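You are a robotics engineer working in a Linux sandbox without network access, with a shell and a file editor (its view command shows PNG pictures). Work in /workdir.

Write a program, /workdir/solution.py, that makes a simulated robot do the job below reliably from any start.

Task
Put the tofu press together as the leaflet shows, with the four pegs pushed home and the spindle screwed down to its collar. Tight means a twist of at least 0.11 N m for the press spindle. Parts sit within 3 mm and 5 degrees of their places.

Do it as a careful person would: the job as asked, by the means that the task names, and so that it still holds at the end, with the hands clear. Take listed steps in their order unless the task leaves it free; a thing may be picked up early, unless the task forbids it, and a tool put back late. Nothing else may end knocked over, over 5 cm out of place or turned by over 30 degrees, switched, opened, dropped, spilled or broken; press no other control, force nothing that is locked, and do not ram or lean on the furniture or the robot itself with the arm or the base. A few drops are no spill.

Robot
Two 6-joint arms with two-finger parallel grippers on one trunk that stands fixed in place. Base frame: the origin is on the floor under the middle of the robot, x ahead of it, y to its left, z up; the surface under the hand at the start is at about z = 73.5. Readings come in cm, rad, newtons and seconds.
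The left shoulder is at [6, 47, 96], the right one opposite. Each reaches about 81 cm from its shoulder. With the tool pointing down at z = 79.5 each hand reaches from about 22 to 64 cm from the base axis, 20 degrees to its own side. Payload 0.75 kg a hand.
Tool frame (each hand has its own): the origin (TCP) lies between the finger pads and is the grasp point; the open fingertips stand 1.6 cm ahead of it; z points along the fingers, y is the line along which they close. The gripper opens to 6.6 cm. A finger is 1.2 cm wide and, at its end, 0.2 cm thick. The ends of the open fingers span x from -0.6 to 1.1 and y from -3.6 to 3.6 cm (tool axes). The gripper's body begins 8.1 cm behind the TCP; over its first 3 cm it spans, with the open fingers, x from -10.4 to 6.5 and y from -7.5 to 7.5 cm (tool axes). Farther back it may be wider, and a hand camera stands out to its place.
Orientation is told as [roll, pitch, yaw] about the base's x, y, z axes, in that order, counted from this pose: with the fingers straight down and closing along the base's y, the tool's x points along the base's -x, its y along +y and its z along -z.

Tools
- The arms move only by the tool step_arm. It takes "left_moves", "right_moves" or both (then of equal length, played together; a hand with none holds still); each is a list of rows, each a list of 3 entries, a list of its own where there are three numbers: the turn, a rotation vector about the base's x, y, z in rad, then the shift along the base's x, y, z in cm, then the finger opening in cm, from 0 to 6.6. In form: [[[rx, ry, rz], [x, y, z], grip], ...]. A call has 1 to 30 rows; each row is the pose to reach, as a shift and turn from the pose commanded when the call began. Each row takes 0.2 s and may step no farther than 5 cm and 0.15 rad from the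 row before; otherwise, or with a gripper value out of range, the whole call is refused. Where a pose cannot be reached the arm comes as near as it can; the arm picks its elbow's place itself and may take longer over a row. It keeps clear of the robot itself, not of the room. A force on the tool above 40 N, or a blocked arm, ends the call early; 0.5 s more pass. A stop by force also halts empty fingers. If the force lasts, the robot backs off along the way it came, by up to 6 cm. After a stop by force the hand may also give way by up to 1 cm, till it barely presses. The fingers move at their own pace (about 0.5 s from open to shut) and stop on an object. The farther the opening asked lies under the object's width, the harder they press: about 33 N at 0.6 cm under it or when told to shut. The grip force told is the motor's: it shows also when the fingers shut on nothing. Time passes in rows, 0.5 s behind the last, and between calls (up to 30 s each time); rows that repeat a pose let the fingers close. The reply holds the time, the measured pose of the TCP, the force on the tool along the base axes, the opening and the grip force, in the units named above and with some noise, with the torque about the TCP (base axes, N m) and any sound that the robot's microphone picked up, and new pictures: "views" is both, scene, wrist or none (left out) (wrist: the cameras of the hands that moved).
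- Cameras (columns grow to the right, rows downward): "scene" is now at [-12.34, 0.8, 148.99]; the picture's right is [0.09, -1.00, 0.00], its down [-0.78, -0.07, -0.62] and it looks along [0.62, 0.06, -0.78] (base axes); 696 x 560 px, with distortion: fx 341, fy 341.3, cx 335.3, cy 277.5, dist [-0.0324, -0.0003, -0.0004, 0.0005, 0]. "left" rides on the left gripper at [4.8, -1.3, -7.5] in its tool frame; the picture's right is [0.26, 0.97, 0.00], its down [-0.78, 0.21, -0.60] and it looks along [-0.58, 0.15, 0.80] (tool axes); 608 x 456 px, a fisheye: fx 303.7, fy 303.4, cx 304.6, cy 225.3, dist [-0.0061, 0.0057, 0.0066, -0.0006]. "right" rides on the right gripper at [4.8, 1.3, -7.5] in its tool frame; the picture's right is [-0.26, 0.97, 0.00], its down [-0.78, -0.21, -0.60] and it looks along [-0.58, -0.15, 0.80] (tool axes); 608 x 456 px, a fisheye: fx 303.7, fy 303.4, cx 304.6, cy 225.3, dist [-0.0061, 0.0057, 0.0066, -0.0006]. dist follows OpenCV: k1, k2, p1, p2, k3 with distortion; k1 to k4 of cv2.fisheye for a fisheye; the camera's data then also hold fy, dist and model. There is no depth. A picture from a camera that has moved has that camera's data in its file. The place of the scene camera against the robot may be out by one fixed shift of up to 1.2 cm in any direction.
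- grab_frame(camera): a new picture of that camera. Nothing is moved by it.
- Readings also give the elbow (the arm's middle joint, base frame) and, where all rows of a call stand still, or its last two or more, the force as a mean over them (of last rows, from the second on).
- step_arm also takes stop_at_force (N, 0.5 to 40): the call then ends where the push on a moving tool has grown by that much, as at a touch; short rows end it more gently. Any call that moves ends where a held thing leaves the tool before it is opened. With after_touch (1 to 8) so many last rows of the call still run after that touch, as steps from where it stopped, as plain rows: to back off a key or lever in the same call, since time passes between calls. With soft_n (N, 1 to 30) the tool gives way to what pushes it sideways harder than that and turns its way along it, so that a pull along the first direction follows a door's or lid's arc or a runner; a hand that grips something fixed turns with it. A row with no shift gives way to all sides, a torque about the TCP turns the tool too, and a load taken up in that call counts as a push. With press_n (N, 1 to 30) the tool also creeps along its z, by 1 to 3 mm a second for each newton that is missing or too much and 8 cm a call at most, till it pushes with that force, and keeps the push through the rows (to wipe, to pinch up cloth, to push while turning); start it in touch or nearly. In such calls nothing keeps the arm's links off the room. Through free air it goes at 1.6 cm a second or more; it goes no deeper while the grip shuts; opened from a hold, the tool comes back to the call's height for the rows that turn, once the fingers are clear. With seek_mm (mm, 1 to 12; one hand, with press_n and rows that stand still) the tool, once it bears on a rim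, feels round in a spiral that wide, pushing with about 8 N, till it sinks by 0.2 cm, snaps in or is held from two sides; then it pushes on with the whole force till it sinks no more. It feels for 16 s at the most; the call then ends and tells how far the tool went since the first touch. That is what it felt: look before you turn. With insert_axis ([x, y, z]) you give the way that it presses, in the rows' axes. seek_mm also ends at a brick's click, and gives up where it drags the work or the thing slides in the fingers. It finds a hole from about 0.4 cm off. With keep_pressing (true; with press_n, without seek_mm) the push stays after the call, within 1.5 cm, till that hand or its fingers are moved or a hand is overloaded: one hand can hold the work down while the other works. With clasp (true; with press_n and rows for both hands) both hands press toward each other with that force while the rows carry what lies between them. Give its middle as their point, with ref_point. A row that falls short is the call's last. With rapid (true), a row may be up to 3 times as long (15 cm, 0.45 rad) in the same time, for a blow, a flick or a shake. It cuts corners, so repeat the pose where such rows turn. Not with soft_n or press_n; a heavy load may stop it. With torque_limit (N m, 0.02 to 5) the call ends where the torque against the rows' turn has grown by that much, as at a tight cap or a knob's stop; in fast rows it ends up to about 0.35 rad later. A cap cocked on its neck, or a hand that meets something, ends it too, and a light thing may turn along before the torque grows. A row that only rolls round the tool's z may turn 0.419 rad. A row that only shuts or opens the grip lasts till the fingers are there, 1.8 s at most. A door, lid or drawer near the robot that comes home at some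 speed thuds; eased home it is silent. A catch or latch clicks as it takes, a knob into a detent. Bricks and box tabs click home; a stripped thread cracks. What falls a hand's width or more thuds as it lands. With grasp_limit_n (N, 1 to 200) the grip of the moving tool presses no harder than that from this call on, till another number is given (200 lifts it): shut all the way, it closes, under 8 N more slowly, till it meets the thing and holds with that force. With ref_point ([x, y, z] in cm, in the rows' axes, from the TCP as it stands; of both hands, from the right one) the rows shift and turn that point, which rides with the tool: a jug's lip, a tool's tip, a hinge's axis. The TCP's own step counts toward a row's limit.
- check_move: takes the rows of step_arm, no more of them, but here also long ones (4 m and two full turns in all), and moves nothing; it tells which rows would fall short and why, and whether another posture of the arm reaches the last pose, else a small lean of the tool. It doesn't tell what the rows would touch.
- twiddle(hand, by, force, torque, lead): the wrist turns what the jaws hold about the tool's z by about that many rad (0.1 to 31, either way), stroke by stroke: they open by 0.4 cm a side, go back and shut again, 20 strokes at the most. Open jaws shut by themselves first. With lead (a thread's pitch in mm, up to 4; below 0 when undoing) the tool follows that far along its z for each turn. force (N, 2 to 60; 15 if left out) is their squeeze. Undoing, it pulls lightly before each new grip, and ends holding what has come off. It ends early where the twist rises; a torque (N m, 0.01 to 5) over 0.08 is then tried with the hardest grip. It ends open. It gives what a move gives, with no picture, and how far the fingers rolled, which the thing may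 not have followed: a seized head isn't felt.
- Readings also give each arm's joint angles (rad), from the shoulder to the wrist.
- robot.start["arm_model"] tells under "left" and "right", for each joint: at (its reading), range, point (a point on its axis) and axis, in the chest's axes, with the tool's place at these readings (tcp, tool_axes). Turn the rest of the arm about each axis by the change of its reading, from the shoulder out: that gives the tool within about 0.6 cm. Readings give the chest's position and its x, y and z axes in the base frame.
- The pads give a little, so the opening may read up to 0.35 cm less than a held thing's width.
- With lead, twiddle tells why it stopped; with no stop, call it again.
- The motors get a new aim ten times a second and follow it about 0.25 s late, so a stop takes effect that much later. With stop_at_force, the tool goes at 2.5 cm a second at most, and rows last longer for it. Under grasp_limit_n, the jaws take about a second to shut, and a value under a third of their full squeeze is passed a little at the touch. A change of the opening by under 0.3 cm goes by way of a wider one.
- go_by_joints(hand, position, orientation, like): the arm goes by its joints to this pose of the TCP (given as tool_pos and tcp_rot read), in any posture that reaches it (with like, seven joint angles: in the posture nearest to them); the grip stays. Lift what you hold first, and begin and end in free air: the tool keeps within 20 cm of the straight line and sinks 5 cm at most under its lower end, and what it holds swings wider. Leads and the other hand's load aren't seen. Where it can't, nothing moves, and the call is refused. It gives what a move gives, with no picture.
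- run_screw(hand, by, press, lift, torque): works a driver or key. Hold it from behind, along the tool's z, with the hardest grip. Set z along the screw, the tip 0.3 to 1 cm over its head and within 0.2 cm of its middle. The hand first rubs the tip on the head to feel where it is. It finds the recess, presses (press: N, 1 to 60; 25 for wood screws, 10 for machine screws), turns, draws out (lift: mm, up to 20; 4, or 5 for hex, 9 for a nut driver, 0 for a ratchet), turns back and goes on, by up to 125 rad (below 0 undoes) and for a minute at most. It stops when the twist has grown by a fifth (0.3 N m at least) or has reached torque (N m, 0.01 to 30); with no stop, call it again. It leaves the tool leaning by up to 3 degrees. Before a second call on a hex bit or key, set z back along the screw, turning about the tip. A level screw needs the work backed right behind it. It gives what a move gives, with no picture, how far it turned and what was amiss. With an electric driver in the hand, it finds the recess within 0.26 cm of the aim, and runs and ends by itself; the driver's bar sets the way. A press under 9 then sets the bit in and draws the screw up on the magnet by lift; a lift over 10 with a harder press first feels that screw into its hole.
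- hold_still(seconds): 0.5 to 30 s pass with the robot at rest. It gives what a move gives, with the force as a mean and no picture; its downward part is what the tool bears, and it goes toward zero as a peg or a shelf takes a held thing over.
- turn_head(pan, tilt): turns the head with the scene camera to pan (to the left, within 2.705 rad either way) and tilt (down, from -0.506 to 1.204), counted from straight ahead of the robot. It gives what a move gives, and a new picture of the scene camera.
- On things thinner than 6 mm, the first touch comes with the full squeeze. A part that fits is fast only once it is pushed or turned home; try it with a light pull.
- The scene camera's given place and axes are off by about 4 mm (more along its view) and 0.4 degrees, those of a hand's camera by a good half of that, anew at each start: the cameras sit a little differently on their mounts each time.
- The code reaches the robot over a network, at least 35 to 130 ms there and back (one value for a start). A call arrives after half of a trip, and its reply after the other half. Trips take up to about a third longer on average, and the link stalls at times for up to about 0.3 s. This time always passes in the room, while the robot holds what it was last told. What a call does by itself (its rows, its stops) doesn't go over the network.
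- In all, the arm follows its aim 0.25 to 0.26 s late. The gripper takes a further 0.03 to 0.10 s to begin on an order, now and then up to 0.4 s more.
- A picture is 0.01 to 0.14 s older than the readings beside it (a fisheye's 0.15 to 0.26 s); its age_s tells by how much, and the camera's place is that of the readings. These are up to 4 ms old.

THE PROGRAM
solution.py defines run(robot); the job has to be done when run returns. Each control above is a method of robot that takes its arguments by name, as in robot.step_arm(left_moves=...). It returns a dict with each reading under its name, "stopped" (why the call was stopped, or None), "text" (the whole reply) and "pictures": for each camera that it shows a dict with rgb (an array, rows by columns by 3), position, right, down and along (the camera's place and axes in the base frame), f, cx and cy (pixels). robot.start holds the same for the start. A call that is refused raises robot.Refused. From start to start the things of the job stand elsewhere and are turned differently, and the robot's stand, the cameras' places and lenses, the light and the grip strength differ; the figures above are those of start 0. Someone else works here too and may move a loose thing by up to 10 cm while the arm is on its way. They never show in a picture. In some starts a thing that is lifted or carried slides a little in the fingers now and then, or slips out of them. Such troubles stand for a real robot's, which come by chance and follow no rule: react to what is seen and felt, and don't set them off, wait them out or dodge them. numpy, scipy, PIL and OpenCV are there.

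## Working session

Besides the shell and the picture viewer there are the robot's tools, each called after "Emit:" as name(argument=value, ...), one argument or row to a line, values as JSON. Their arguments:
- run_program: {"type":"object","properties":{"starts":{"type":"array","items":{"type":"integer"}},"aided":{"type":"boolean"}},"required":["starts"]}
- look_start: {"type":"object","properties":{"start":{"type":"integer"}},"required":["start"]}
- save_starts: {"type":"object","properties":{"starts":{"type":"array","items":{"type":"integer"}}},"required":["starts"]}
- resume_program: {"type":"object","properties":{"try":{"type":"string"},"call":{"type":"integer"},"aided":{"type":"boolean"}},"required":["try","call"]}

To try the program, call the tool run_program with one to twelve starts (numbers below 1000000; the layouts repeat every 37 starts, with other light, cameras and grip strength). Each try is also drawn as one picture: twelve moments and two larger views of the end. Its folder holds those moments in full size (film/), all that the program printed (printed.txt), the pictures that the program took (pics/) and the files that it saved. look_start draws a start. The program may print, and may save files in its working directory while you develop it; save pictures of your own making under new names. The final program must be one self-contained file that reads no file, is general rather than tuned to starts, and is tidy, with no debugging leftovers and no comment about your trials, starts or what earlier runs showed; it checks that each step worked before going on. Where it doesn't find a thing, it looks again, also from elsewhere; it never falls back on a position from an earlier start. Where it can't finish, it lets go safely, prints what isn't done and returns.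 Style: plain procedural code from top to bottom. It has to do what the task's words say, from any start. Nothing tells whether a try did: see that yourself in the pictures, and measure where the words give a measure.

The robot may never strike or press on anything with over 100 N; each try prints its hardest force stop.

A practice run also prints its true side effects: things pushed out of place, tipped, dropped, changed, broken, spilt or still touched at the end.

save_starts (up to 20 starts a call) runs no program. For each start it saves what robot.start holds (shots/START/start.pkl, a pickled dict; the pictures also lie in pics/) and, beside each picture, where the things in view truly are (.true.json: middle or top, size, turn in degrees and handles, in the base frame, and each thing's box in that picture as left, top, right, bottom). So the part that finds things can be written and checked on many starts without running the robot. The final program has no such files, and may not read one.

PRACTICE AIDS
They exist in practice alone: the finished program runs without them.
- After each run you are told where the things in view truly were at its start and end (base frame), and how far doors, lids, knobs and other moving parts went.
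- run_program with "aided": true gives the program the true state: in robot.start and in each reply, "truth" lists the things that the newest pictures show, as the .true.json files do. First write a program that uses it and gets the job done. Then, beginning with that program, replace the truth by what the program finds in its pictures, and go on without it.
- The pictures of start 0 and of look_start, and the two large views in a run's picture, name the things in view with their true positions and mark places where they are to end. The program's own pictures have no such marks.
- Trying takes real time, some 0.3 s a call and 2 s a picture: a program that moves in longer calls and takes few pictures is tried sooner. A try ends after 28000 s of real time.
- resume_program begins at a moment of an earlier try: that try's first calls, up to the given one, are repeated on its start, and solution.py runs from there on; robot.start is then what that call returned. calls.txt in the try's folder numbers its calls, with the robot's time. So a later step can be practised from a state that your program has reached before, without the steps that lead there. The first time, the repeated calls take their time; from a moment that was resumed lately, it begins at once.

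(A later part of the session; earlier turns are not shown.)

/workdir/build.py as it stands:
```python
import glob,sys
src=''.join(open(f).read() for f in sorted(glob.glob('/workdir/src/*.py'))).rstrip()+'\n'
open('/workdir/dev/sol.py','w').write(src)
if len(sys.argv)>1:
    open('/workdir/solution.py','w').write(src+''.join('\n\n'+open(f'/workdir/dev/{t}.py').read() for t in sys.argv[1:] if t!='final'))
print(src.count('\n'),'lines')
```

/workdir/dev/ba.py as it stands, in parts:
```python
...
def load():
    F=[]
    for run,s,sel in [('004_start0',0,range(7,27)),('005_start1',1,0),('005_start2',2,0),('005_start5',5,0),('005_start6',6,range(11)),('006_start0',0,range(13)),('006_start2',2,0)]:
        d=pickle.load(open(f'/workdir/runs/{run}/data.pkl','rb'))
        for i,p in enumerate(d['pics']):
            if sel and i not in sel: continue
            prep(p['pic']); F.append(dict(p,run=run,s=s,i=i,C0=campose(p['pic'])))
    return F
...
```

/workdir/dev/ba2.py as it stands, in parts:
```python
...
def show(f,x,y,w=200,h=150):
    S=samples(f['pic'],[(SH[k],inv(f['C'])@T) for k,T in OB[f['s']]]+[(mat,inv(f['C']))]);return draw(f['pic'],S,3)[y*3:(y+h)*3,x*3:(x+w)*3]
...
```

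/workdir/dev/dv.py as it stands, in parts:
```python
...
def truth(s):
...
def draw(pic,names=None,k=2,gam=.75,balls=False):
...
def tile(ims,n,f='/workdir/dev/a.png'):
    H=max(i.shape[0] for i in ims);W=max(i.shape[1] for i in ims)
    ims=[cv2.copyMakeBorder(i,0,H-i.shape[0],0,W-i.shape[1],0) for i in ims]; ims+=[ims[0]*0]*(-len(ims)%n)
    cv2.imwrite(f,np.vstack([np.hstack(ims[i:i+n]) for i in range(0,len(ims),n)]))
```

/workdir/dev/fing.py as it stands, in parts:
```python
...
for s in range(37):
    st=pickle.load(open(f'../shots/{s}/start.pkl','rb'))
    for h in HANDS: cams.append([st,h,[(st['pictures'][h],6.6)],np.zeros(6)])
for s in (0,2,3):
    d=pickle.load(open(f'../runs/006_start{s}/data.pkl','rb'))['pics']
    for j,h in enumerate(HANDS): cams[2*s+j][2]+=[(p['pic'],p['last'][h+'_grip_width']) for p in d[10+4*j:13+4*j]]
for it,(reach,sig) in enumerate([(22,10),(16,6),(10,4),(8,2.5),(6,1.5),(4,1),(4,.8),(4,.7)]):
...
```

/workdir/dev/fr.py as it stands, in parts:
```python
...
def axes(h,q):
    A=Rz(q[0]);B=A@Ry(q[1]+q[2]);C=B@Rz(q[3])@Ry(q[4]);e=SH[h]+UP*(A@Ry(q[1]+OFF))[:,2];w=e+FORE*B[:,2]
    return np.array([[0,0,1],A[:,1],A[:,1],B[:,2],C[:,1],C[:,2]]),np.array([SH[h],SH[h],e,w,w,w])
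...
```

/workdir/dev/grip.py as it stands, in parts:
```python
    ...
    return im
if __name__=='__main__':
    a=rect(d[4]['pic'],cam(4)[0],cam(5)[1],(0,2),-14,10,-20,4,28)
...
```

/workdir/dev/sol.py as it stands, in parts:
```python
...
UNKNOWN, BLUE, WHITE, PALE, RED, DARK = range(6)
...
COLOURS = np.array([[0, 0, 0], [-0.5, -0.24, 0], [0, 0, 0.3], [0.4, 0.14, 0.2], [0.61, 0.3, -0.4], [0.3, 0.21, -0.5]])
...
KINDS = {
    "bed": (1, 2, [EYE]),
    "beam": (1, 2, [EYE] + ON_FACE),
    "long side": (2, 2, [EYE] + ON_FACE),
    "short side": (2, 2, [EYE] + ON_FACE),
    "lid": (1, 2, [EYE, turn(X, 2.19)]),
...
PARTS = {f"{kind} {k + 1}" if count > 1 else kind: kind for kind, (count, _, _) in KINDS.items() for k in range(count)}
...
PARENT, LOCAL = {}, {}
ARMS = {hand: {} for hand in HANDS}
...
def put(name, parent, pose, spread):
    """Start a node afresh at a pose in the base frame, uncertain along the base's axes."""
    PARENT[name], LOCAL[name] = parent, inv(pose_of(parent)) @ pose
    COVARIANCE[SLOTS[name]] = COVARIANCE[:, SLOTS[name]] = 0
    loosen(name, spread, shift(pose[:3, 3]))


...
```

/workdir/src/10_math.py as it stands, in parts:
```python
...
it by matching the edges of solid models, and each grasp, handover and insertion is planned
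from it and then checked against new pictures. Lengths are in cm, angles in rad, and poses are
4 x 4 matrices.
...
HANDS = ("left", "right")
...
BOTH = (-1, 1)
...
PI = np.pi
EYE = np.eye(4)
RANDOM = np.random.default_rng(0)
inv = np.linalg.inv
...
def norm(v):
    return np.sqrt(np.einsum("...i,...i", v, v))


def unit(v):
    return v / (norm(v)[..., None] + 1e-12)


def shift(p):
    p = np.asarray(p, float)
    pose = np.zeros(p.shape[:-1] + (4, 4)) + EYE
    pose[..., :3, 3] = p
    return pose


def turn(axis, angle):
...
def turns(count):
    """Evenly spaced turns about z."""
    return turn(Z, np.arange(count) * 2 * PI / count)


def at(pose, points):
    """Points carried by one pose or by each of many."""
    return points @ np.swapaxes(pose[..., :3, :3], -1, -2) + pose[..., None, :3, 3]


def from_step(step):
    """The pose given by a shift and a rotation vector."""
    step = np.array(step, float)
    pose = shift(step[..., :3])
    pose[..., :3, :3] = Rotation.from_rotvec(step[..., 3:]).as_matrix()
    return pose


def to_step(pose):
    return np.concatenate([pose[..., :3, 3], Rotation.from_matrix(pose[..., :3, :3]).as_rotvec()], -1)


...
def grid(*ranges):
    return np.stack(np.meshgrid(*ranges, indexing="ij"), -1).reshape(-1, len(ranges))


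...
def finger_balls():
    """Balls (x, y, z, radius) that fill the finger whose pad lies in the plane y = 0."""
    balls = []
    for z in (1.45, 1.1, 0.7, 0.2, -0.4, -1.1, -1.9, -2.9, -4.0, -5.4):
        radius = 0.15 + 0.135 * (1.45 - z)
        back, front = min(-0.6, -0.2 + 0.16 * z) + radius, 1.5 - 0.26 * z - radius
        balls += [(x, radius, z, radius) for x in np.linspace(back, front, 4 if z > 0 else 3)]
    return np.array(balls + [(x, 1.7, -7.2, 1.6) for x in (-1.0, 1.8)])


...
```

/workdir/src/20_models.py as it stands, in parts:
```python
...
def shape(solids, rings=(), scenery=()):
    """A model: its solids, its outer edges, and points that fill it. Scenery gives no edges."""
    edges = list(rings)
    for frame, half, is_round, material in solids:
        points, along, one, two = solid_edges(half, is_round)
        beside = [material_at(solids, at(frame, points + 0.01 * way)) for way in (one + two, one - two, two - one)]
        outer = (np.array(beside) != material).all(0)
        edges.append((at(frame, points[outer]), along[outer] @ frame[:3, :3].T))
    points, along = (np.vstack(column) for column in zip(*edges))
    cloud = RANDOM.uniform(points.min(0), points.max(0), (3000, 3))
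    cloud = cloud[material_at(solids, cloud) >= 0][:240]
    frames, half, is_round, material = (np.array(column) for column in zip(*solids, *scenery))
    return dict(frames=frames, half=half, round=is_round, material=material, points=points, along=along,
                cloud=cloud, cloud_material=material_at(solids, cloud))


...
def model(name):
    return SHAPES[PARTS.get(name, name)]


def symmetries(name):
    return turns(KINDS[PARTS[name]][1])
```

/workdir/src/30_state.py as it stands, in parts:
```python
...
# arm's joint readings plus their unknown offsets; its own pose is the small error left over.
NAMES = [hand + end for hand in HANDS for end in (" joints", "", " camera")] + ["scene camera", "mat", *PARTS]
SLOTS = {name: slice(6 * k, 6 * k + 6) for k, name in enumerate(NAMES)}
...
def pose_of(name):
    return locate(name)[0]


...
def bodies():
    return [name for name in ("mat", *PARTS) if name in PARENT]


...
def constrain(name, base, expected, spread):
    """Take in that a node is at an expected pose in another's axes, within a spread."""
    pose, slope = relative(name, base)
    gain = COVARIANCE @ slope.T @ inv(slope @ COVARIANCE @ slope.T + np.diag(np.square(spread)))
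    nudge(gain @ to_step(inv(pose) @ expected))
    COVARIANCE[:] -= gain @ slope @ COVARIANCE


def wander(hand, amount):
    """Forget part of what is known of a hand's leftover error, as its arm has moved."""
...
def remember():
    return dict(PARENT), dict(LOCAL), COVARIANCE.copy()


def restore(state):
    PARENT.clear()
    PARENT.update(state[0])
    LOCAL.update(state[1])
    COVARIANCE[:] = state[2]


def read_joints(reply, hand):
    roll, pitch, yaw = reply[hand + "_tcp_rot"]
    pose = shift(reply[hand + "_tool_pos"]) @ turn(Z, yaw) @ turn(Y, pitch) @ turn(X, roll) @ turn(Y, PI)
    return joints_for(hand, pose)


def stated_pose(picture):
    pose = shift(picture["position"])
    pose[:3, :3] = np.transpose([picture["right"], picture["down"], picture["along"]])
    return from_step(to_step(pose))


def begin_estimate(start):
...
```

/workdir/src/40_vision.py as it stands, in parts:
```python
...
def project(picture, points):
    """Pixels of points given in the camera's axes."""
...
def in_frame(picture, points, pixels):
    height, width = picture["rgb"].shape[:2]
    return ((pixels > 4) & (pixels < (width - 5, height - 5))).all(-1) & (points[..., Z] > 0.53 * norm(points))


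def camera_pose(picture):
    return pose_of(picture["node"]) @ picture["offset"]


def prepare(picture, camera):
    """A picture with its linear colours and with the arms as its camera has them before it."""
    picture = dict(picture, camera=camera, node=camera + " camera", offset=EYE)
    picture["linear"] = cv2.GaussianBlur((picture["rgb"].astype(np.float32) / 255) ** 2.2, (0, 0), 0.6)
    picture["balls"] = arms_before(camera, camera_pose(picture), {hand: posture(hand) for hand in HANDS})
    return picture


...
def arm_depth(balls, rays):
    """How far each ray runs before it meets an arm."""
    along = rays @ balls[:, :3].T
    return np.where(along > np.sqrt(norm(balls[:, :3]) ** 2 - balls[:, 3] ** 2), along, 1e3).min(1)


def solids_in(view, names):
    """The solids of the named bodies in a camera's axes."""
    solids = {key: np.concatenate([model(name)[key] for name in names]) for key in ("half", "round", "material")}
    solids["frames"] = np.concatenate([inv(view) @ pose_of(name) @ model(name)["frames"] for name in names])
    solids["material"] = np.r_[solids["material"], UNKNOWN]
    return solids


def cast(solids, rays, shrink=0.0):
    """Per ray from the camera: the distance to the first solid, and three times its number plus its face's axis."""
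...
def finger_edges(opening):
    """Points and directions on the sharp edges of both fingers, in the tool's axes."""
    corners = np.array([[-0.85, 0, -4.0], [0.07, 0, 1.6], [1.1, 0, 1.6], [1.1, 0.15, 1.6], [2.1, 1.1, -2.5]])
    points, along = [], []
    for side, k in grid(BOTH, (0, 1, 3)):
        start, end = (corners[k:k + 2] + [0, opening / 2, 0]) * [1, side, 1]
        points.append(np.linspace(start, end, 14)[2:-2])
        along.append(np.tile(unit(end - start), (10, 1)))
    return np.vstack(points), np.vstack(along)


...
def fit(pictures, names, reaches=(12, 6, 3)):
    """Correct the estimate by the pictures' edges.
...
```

```bash
cd /workdir/src && python - <<'E'
import re
s=open('40_vision.py').read()
s=s.replace("[[-0.85, 0, -4.0], [0.07, 0, 1.6], [1.1, 0, 1.6], [1.1, 0.15, 1.6], [2.1, 1.1, -2.5]]","[[-2.03, 0.52, -4], [-0.07, -0.01, 1.57], [0.92, 0.25, 1.555], [1.745, 1.945, -2.5]]").replace("grid(BOTH, (0, 1, 3))","grid(BOTH, range(3))")
s=s.replace('''    corners = np.array([[-2.03, 0.52, -4], [-0.07, -0.01, 1.57], [0.92, 0.25, 1.555], [1.745, 1.945, -2.5]])
    points, along = [], []
    for side, k in grid(BOTH, range(3)):
        start, end = (corners[k:k + 2] + [0, opening / 2, 0]) * [1, side, 1]
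''','''    lines = np.array([[(-2.03, 0.52, -4), (-0.07, -0.01, 1.57)], [(-0.07, -0.01, 1.57), (0.92, -0.01, 1.555)],
                      [(0.92, 0.25, 1.555), (1.745, 1.945, -2.5)]])
    points, along = [], []
    for side, k in grid(BOTH, range(3)):
        start, end = (lines[k] + [0, opening / 2, 0]) * [1, side, 1]
''')
open('40_vision.py','w').write(s)
s=open('10_math.py').read()
s=s.replace('''        radius = 0.15 + 0.135 * (1.45 - z)
        back, front = min(-0.6, -0.2 + 0.16 * z) + radius, 1.5 - 0.26 * z - radius
        balls += [(x, radius, z, radius) for x in np.linspace(back, front, 4 if z > 0 else 3)]
    return np.array(balls + [(x, 1.7, -7.2, 1.6) for x in (-1.0, 1.8)])''','''        inner, outer = max(0, -0.13 * z), min(0.9 - 0.41 * z, 2.9)
        radius = (outer - inner) / 2
        back, front = min(-0.6, -0.62 + 0.35 * z) + radius, 1.35 - 0.26 * z - radius
        balls += [(x, inner + radius, z, radius) for x in np.linspace(back, front, 4 if z > 0.5 else 3)]
    return np.array(balls + [(x, 1.9, -7.2, 1.6) for x in (-1.4, 1.4)])''')
open('10_math.py','w').write(s)
E
cat > 45_search.py <<'E'
# ---------------------------------------------------------------- finding things by colour

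FLAT = np.array([1, 1, 0, 0, 0, 1])
RESTING = np.array([0.6, 0.6, 0.04, 0.01, 0.01, 0.15])


def likeness(picture):
    """Per pixel and material, how well the colour suits, from 0 to 1."""
    red, green, blue = np.log(255 * picture["linear"] ** (1 / 2.2) + 6).transpose(2, 0, 1)
    colour = np.dstack([red - blue, red - green, green - 4.8])
    mat = (colour < (-0.27, -0.11, 1)).all(2) & (green > 4.1)
    if mat.sum() > 1500:
        colour -= np.median(colour[mat], 0) - COLOURS[BLUE]
    near = np.exp(-0.5 * norm((colour[:, :, None] - np.float32(COLOURS)) / np.float32([0.22, 0.1, 0.6])) ** 2)
    wood = np.clip((colour[..., :1] + colour[..., 1:2] - 0.1) / 0.2, 0, 1)
    suits = np.where(np.arange(len(COLOURS)) >= PALE, wood, 1 - wood) * (0.55 + 0.45 * near)
    suits[..., UNKNOWN] = 0.75
    return suits


def coarse_rays(picture):
    """The rays through every third pixel."""
    height, width = picture["rgb"].shape[:2]
    pixels = grid(np.arange(1.0, height + 1, 3), np.arange(1.0, width + 1, 3))[:, None, ::-1].copy()
    lens = np.array([[picture["f"], 0, picture["cx"]], [0, picture["fy"], picture["cy"]], [0, 0, 1]])
    straighten = cv2.fisheye.undistortPoints if picture["model"] == "fisheye" else cv2.undistortPoints
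    flat = straighten(pixels, lens, np.array(picture["dist"], float))[:, 0]
    return unit(np.c_[flat, np.ones(len(flat))])


def evidence(picture, names):
    """What the named bodies and the arms explain of a picture: depth and material per coarse ray."""
    if "suits" not in picture:
        rays = coarse_rays(picture)
        arms = np.concatenate([arm_depth(picture["balls"], some) for some in np.array_split(rays, 8)])
        picture.update(suits=likeness(picture), rays=rays, arms=arms)
    view = camera_pose(picture)
    depth, material = picture["arms"], np.full(len(picture["arms"]), UNKNOWN)
    if names:
        solids = solids_in(view, names)
        distance, face = cast(solids, picture["rays"])
        depth, material = np.minimum(depth, distance), np.where(distance < depth, solids["material"][face // 3], UNKNOWN)
    return picture, inv(view), depth, material


def support(views, points, materials):
    """How much better the pictures are explained with these points, and how many of them they show."""
    gain = shown = 0
    for picture, into_camera, depth, explained in views:
        local = at(into_camera, points)
        pixels = project(picture, local)
        visible = in_frame(picture, local, pixels)
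        column, row = np.moveaxis(np.rint(pixels * visible[..., None]).astype(int), -1, 0)
        ray = row // 3 * -(-picture["rgb"].shape[1] // 3) + column // 3
        visible &= norm(local) < depth[ray] + 0.3
        better = picture["suits"][row, column, materials] - picture["suits"][row, column, explained[ray]]
        gain, shown = gain + (better * visible).mean(-1), shown + visible.mean(-1)
    return gain, shown


def jiggle(poses, spread):
    """Poses moved at random along and about the base's axes."""
    centre = shift(poses[:, :3, 3])
    return centre @ from_step(RANDOM.normal(size=(len(poses), 6)) * spread) @ inv(centre) @ poses


def climb(score, poses, spread, rounds=4):
    """The best-scoring pose near the given ones."""
    for k in range(rounds):
        best = poses[np.argsort(-score(poses))[:8]]
        poses = np.concatenate([best, jiggle(np.repeat(best, 12, 0), np.multiply(spread, 0.65 ** k))])
    return poses[np.argmax(score(poses))]


def resting_poses(name, any_way):
    """How a part may rest at the mat's origin: as laid out, or also as it may have fallen."""
    kind, body, poses = PARTS[name], model(name), []
    for rotation in KINDS[kind][2][:None if any_way or kind in ("block", "spindle") else 1]:
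        middle = at(rotation, body["cloud"]).mean(0)
        poses.append(shift((-middle[X], -middle[Y], -at(rotation, body["points"])[:, Z].min())) @ rotation)
    if kind == "peg":
        poses = poses * any_way + [shift((0, 3.4, 1.7)) @ turn(X, PI / 2)]
    return poses


def search(name, pictures, any_way=False):
    """The pose on the mat at which a part best explains what the others leave; None if none does."""
    body, mat = model(name), pose_of("mat")
    views = [evidence(picture, [other for other in bodies() if other != name]) for picture in pictures]

    def score(poses, count=160):
        return support(views, at(poses, body["cloud"][:count]), body["cloud_material"][:count])[0]

    spots, found = mat @ shift(grid(np.arange(-30, 32, 0.9), np.arange(-48, 49, 0.9), [0])), []
    for rest in resting_poses(name, any_way):
        spun = at(turns(10) @ rest, body["cloud"][:10, None])[:, 0] * [0.4, 0.4, 1]
        likely = spots[np.argsort(-support(views, at(spots, spun), body["cloud_material"][:10])[0])[:200]]
        headings = turns(20)[:20 // min(KINDS[PARTS[name]][1], 20) if rest[Z, Z] > 0.99 else 20]
        poses = (likely[:, None] @ headings @ rest).reshape(-1, 4, 4)
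        found.append(climb(score, poses[np.argsort(-score(poses, 30))[:100]], RESTING * FLAT))
    best = found[np.argmax(score(np.array(found)))]
    gain, shown = support(views, at(best, body["cloud"]), body["cloud_material"])
    if name in PARENT and gain < score(pose_of(name)) + 0.25:
        return None
    return best if gain > max(0.2, 0.3 * shown) else None


def fit_from(pictures, name, starts, shown=None):
    """Set a node to that of the starting poses from which its edges match best."""
    before, trials = remember(), []
    for pose in starts:
        LOCAL[name] = inv(pose_of(PARENT[name])) @ pose
        seen, share = fit(pictures, [shown or name], (9, 3))[shown or name]
        trials.append((share * seen / (seen + 4), LOCAL[name]))
        restore(before)
    quality, LOCAL[name] = max(trials, key=lambda trial: trial[0])
    return quality


def find(name, pictures, any_way=False):
    """Search for a loose part and match its edges."""
    pose = search(name, pictures, any_way)
    if pose is None:
        return False
    exact = abs(pose[Z, Z]) > 0.99 and not PARTS[name].endswith("side")
    put(name, "mat", pose, RESTING + (0 if exact else np.array([0, 0, 0.2, 0.03, 0.03, 0])))
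    spins = {"upright": turns(12)[:6], "spindle": turns(18)[:3]}.get(PARTS[name], [EYE])
    fit_from(pictures, name, pose @ spins)
    return True


def find_mat(picture):
    body, views = model("mat"), [evidence(picture, [])]
    points = grid(np.linspace(-27.5, 27.5, 18), np.linspace(-44.5, 44.5, 28), [0])
    poses = shift(grid(np.arange(40, 80, 3), np.arange(-24, 25, 3), [TABLE_HEIGHT - body["points"][:, Z].min()]))
    pose = climb(lambda some: support(views, at(some, points), BLUE)[0], poses, [2, 2, 0, 0, 0, 0.06], 6)
    put("mat", None, pose, [2, 2, 0.3, 0.002, 0.002, 0.03])
    return fit([picture], ["mat"], (14, 12, 6, 3))["mat"][1] > 0.4


def find_hand(hand, picture):
    """Learn how a hand's camera sits, by its fingers, and where the hand truly is, by the parts."""
    camera = hand + " camera"
    fit_from([picture], camera, jiggle(np.tile(pose_of(camera), (24, 1, 1)), [0.2] * 3 + [0] * 3), hand)
    fit([picture], [hand], (3,))
    _, into_camera, arms, unknown = evidence(picture, [])
    view, tool = camera_pose(picture), pose_of(hand)
    solids = solids_in(view, bodies())
    depth, face = cast(solids, picture["rays"])
    materials = solids["material"][face // 3]
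    wooden = np.nonzero(face // 3 >= len(model("mat")["half"]))[0]
    k = np.concatenate([RANDOM.permutation(group)[:300] for group in (wooden, np.nonzero(materials == BLUE)[0])])
    points = at(view, picture["rays"][k] * depth[k, None])
    views = [(picture, into_camera, arms, unknown)]

    def score(poses):
        gain, shown = support(views, at(tool @ inv(poses), points), materials[k])
        return (gain - 0.02) / (shown + 0.03)

    spread = np.array([0.7] * 3 + [0.05] * 3)
    best = climb(score, jiggle(np.tile(tool, (1200, 1, 1)), spread), spread / 2, 6)
    constrain(hand, "mat", inv(pose_of("mat")) @ best, [0.7] * 3 + [0.015] * 3)
    fit([picture], bodies(), (16, 12, 6, 3))


def pin(picture):
    """Fix a picture's camera to the mat, so that it can be used after the camera has moved on."""
    picture.update(offset=inv(pose_of("mat")) @ camera_pose(picture), node="mat")
    return picture


E
sed -i 's/^EYE = np.eye(4)/EYE = np.eye(4)\nTABLE_HEIGHT = 73.5/' 10_math.py
cd ..; python build.py; cd dev; cat > t2.py <<'E'
from dv import *
def report(tr):
    o=[]
    for n in bodies():
        c=[m for m in tr if PARTS.get(m)==PARTS.get(n)]
        if not c: o.append(f'{n}@{pose_of(n)[:3,3].round(0)}');continue
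        e=[to_step(inv(tr[m]@s)@pose_of(n)) for m in c for s in (symmetries(n) if n!='mat' else [EYE])];e=min(e,key=lambda e:norm(e[:3])+norm(e[3:]))
        o.append(f'{n[:3]}{n[-1]} {norm(e[:3]):.1f}/{np.degrees(norm(e[3:])):.0f}')
    print('  ',' '.join(o),'MISSING',[n for n in PARTS if n not in PARENT])
def setread(r):
    for h in HANDS:
        q=read_joints(r,h);wander(h,norm(q-ARMS[h]['read'])*3+.01);ARMS[h].update(read=q,width=r[h+'_grip_width'])
if __name__=='__main__':
  ims=[]
  for run,s in(('005',1),('005',2),('005',5),('005',6),('006',3),('006',0)):
    d=pickle.load(open(f'../runs/{run}_start{s}/data.pkl','rb'))['pics'];st=pickle.load(open(f'../shots/{s}/start.pkl','rb'));tr=truth(s)
    t=time.time();begin_estimate(st);first={h:prepare(st['pictures'][h],h) for h in HANDS};setread(d[0]['last'])
    put('scene camera',None,stated_pose(d[0]['pic']),[.7]*3+[.008]*3);p=prepare(d[0]['pic'],'scene')
    print(s,find_mat(p),pose_of('mat')[:3,3],time.time()-t)
    for n in PARTS: find(n,[p])
    q=fit([p],bodies());report(tr);print(time.time()-t)
    ims.append(draw(p)[200:800,150:1350]);pics=[pin(p)]
    setread(st)
    for h in HANDS: find_hand(h,first[h]);pics.append(pin(first[h]));print(LOCAL[h+' joints'])
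    report(tr);print(time.time()-t)
    if s==3: tile([draw(pics[1],balls=True),draw(pics[2])],2,'b.png')
  tile([cv2.resize(i,None,fx=.75,fy=.75,interpolation=cv2.INTER_AREA) for i in ims],2)
E
python t2.py
```

```text
834 lines
1 True [57.532  2.191 74.651] 0.20834064483642578
   matt 1.6/0 bedd 1.0/0 beam 0.9/0 lon1 2.1/81 lon2 4.2/83 sho1 33.6/5 sho2 25.8/2 lidd 1.0/0 upr1 1.2/1 sla1 1.2/1 sla2 1.2/1 spindle@[54. 47. 75.] blok 4.1/90 peg1 47.7/168 peg2 57.8/13 peg3 60.2/138 peg4 65.5/52 MISSING ['upright 2']
1.4628872871398926
[-0.004  0.003 -0.003  0.042 -0.014  0.042]
[-0.033  0.002 -0.002  0.064  0.008  0.016]
   matt 0.9/0 bedd 0.4/0 beam 0.4/0 lon1 1.4/81 lon2 5.1/82 sho1 33.6/6 sho2 25.9/2 lidd 0.4/0 upr1 0.6/1 sla1 0.5/1 sla2 0.6/1 spindle@[54. 47. 75.] blok 3.6/90 peg1 47.9/167 peg2 57.9/13 peg3 60.4/137 peg4 65.7/51 MISSING ['upright 2']
2.889646530151367
2 True [57.852  3.052 74.679] 0.16428899765014648
   matt 2.0/0 bedd 1.4/0 beam 1.3/0 lon1 1.7/54 lon2 6.1/72 sho1 29.1/89 sho2 59.1/20 lidd 1.4/0 upr1 1.5/0 upr2 4.4/47 sla1 1.5/1 sla2 1.8/1 spindle@[ 62. -12.  75.] blok 4.4/180 peg1 48.4/10 peg2 48.3/91 peg3 60.1/143 peg4 60.1/141 MISSING []
1.5425572395324707
[ 0.032  0.001  0.002 -0.036  0.017  0.028]
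[-0.008  0.006 -0.003 -0.015  0.016 -0.047]
   matt 0.8/0 bedd 0.3/0 beam 0.2/0 lon1 2.7/54 lon2 5.3/72 sho1 30.3/89 sho2 59.4/20 lidd 0.3/0 upr1 0.3/0 upr2 3.1/46 sla1 0.3/0 sla2 0.5/0 spindle@[ 61. -13.  75.] blok 3.9/180 peg1 47.4/11 peg2 47.5/91 peg3 59.4/144 peg4 59.5/141 MISSING []
2.9161410331726074
5 True [57.274  2.871 74.71 ] 0.1564626693725586
   matt 1.3/0 bedd 0.8/0 beam 0.8/0 lon1 2.6/17 lon2 2.5/18 sho1 1.5/1 sho2 9.4/1 lidd 0.8/0 upr1 0.8/4 upr2 0.8/2 sla1 0.9/1 sla2 0.8/1 spindle@[ 65. -26.  75.] blok 3.0/91 peg1 54.4/0 peg2 60.0/13 peg3 54.4/172 peg4 54.8/15 MISSING []
1.5524516105651855
[ 0.019 -0.001 -0.001 -0.005  0.014  0.009]
[ 0.018  0.006 -0.001 -0.057 -0.    -0.053]
   matt 0.6/0 bedd 0.2/0 beam 0.2/0 lon1 2.5/17 lon2 2.4/18 sho1 0.3/1 sho2 9.0/2 lidd 0.2/0 upr1 0.3/1 upr2 0.3/1 sla1 0.3/0 sla2 0.3/0 spindle@[ 64. -26.  75.] blok 3.3/89 peg1 53.8/0 peg2 59.3/13 peg3 53.8/172 peg4 54.2/14 MISSING []
2.9582197666168213
6 True [57.236  2.815 74.716] 0.15604615211486816
   matt 1.2/0 bedd 0.7/0 beam 0.6/0 lon1 2.4/58 lon2 5.6/71 sho1 29.9/87 sho2 56.4/15 lidd 0.7/0 upr1 0.9/1 upr2 1.0/14 sla1 1.0/0 sla2 0.9/1 spindle@[ 67. -22.  76.] blok 2.8/90 peg1 48.0/8 peg2 54.5/29 peg3 48.6/54 peg4 65.3/171 MISSING []
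1.5211632251739502
[-0.005 -0.002 -0.002  0.048 -0.015  0.012]
[-0.011  0.002 -0.005  0.015  0.001 -0.   ]
   matt 0.8/0 bedd 0.2/0 beam 0.2/0 lon1 3.3/54 lon2 5.4/71 sho1 30.5/87 sho2 56.7/15 lidd 0.2/0 upr1 0.3/1 upr2 0.4/9 sla1 0.4/0 sla2 0.4/0 spindle@[ 67. -22.  76.] blok 3.2/90 peg1 47.5/8 peg2 54.0/29 peg3 48.1/55 peg4 64.8/171 MISSING []
2.940119743347168
3 True [55.75   6.451 74.709] 0.1613142490386963
   matt 0.9/0 bedd 1.0/1 beam 1.1/0 lon1 4.9/32 lon2 1.5/17 sho1 2.2/22 sho2 2.1/0 lidd 1.0/0 upr1 0.9/22 upr2 0.9/0 sla1 0.9/0 sla2 1.0/0 spindle@[48. 50. 75.] blok 11.6/40 peg1 51.1/165 peg2 62.8/20 peg3 54.7/24 peg4 57.3/9 MISSING []
1.6101043224334717
[ 0.01  -0.005 -0.002 -0.066  0.002 -0.032]
[-0.04  -0.009  0.004  0.086  0.02   0.038]
   matt 0.6/0 bedd 0.2/0 beam 0.2/0 lon1 4.4/32 lon2 1.5/17 sho1 2.3/21 sho2 2.5/2 lidd 0.2/1 upr1 0.4/25 upr2 0.3/1 sla1 0.4/0 sla2 0.5/0 spindle@[48. 51. 75.] blok 12.9/40 peg1 51.8/165 peg2 63.5/20 peg3 55.4/24 peg4 58.0/9 MISSING []
3.1408512592315674
0 True [57.563  2.204 74.784] 0.16538524627685547
   matt 1.5/0 bedd 1.0/0 beam 1.0/0 lon1 1.6/87 lon2 6.7/80 sho1 29.8/90 sho2 9.0/51 lidd 1.0/0 upr1 1.2/15 upr2 1.3/10 sla1 1.1/0 sla2 1.1/1 spindle@[ 59. -33.  75.] blok 3.8/90 peg1 58.4/72 peg2 64.0/28 peg3 53.7/71 peg4 53.6/72 MISSING []
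1.662461519241333
[-0.005  0.003 -0.003  0.071  0.002  0.007]
[-0.002  0.004 -0.005  0.002 -0.006 -0.043]
   matt 0.5/0 bedd 0.3/0 beam 0.4/0 lon1 0.9/87 lon2 5.8/80 sho1 29.9/90 sho2 9.7/51 lidd 0.3/0 upr1 0.3/13 upr2 0.4/0 sla1 0.3/0 sla2 0.2/1 spindle@[ 58. -33.  75.] blok 3.2/90 peg1 58.7/72 peg2 64.2/28 peg3 53.7/65 peg4 53.9/72 MISSING []
3.209535837173462
```

View /workdir/dev/a.png

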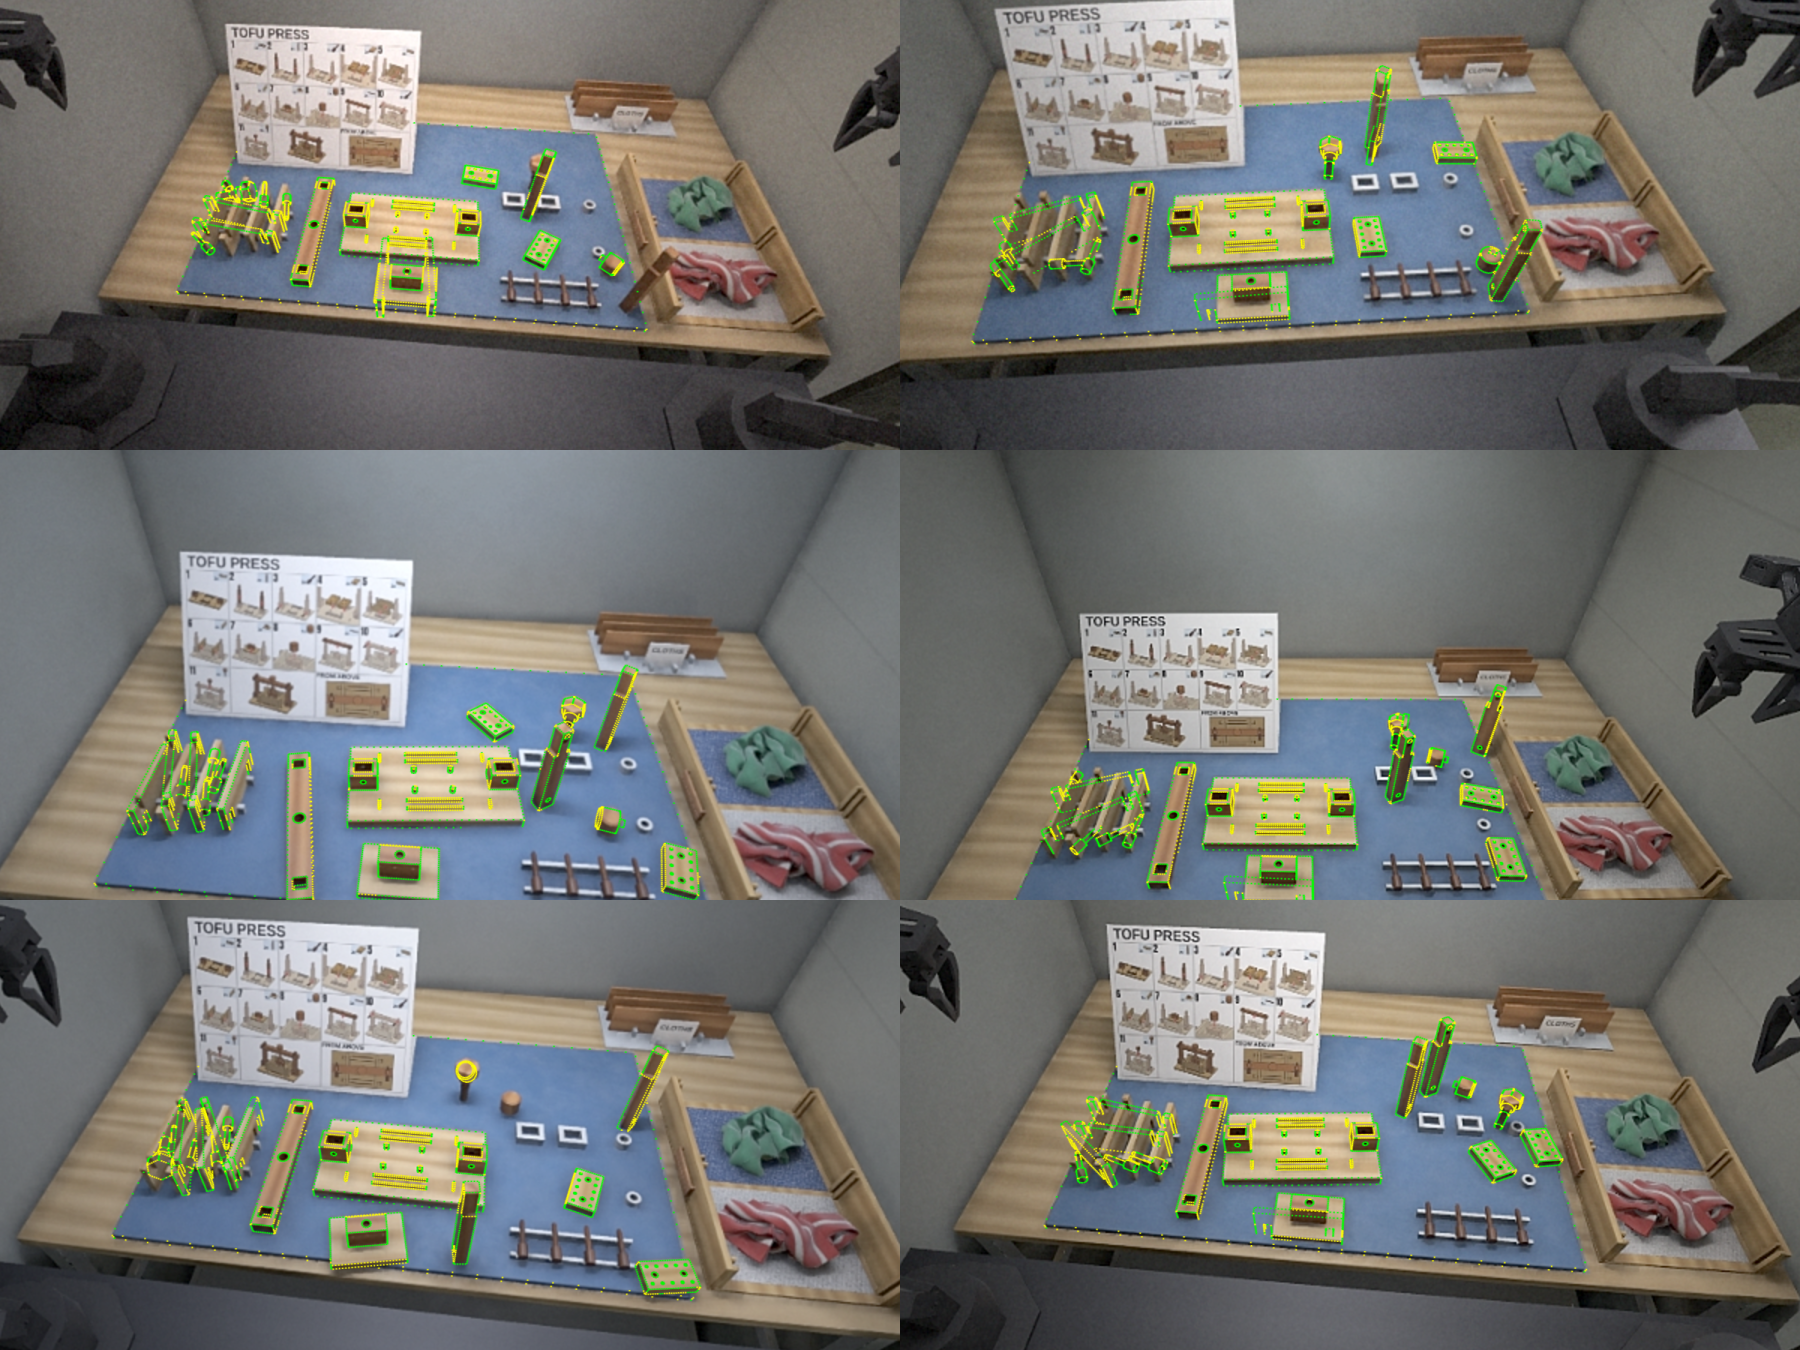

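```bash
cd /workdir/dev; cat > t3.py <<'E'
from t2 import *
s=3
d=pickle.load(open(f'../runs/006_start{s}/data.pkl','rb'))['pics'];st=pickle.load(open(f'../shots/{s}/start.pkl','rb'));tr=truth(s)
begin_estimate(st);put('mat',None,tr['mat'],[1,1,.02,0,0,0])
for n in tr:
    if n!='mat': put(n,None,tr[n],[.03]*3+[.005]*3)
for h in HANDS: find_hand(h,prepare(st['pictures'][h],h))
ims=[]
for i in (1,2,4,5,6,7,8,9):
    setread(d[i]['last']);p=prepare(d[i]['pic'],d[i]['cam']);t=time.time();q=fit([p],bodies());print(i,round(time.time()-t,2),' '.join(f'{n[:3]}{n[-1]} {a:.0f}/{b:.2f}' for n,(a,b) in q.items() if a>3))
    p=prepare(d[i]['pic'],d[i]['cam'])
    if i in(4,6,8): ims.append(draw(p,k=3,gam=.6,balls=True)[780:,250:900])
    if i in(5,7): ims.append(draw(p,k=2,balls=True)[:588,:1200])
print(pose_of('mat')[:3,3])
cv2.imwrite('a.png',np.vstack([np.hstack([ims[0],ims[2],ims[4]]),np.hstack([ims[1],ims[3][:,300:1050]])]))
E
python t3.py
```

```text
1 0.1 matt 11/0.85 bedd 341/0.77 beam 23/0.86 lidd 70/0.83 upr1 34/0.80 upr2 60/0.75 sla1 92/0.81 sla2 28/0.72 blok 24/0.66 peg1 18/0.80 peg2 17/0.79 peg3 19/0.76 peg4 22/0.76
2 0.11 matt 8/0.87 bedd 256/0.78 beam 64/0.86 lon1 19/0.62 lon2 23/0.65 sho1 5/0.79 sho2 42/0.80 lidd 69/0.81 upr1 103/0.71 sla1 18/0.86 blok 21/0.73 peg1 30/0.66
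4 0.1 matt 11/0.87 bedd 339/0.78 beam 23/0.86 lidd 70/0.83 upr1 34/0.81 upr2 60/0.75 sla1 92/0.81 sla2 28/0.69 blok 24/0.68 peg1 18/0.77 peg2 17/0.79 peg3 19/0.66 peg4 22/0.73
5 0.09 matt 16/0.82 bedd 269/0.76 beam 30/0.86 lidd 17/0.84 upr2 93/0.71 sla1 135/0.85 sla2 154/0.82 blok 31/0.67 peg1 49/0.62 peg2 57/0.71 peg3 55/0.73 peg4 53/0.68
6 0.09 matt 11/0.87 bedd 338/0.78 beam 23/0.87 lidd 68/0.82 upr1 34/0.83 upr2 60/0.75 sla1 92/0.82 sla2 28/0.72 blok 24/0.67 peg1 17/0.74 peg2 17/0.81 peg3 19/0.75 peg4 21/0.76
7 0.06 matt 13/0.85 bedd 4/0.68 upr1 56/0.69 sla1 147/0.85 sla2 132/0.76 blok 37/0.80 peg1 49/0.71 peg2 46/0.74 peg3 43/0.73 peg4 36/0.78
8 0.09 matt 11/0.87 bedd 336/0.78 beam 20/0.87 lidd 67/0.82 upr1 34/0.81 upr2 60/0.74 sla1 92/0.81 sla2 28/0.73 blok 23/0.65 peg1 17/0.80 peg2 17/0.82 peg3 19/0.78 peg4 21/0.73
9 0.04 matt 13/0.77 upr2 85/0.75 blok 41/0.85
[56.504  7.486 74.685]
```

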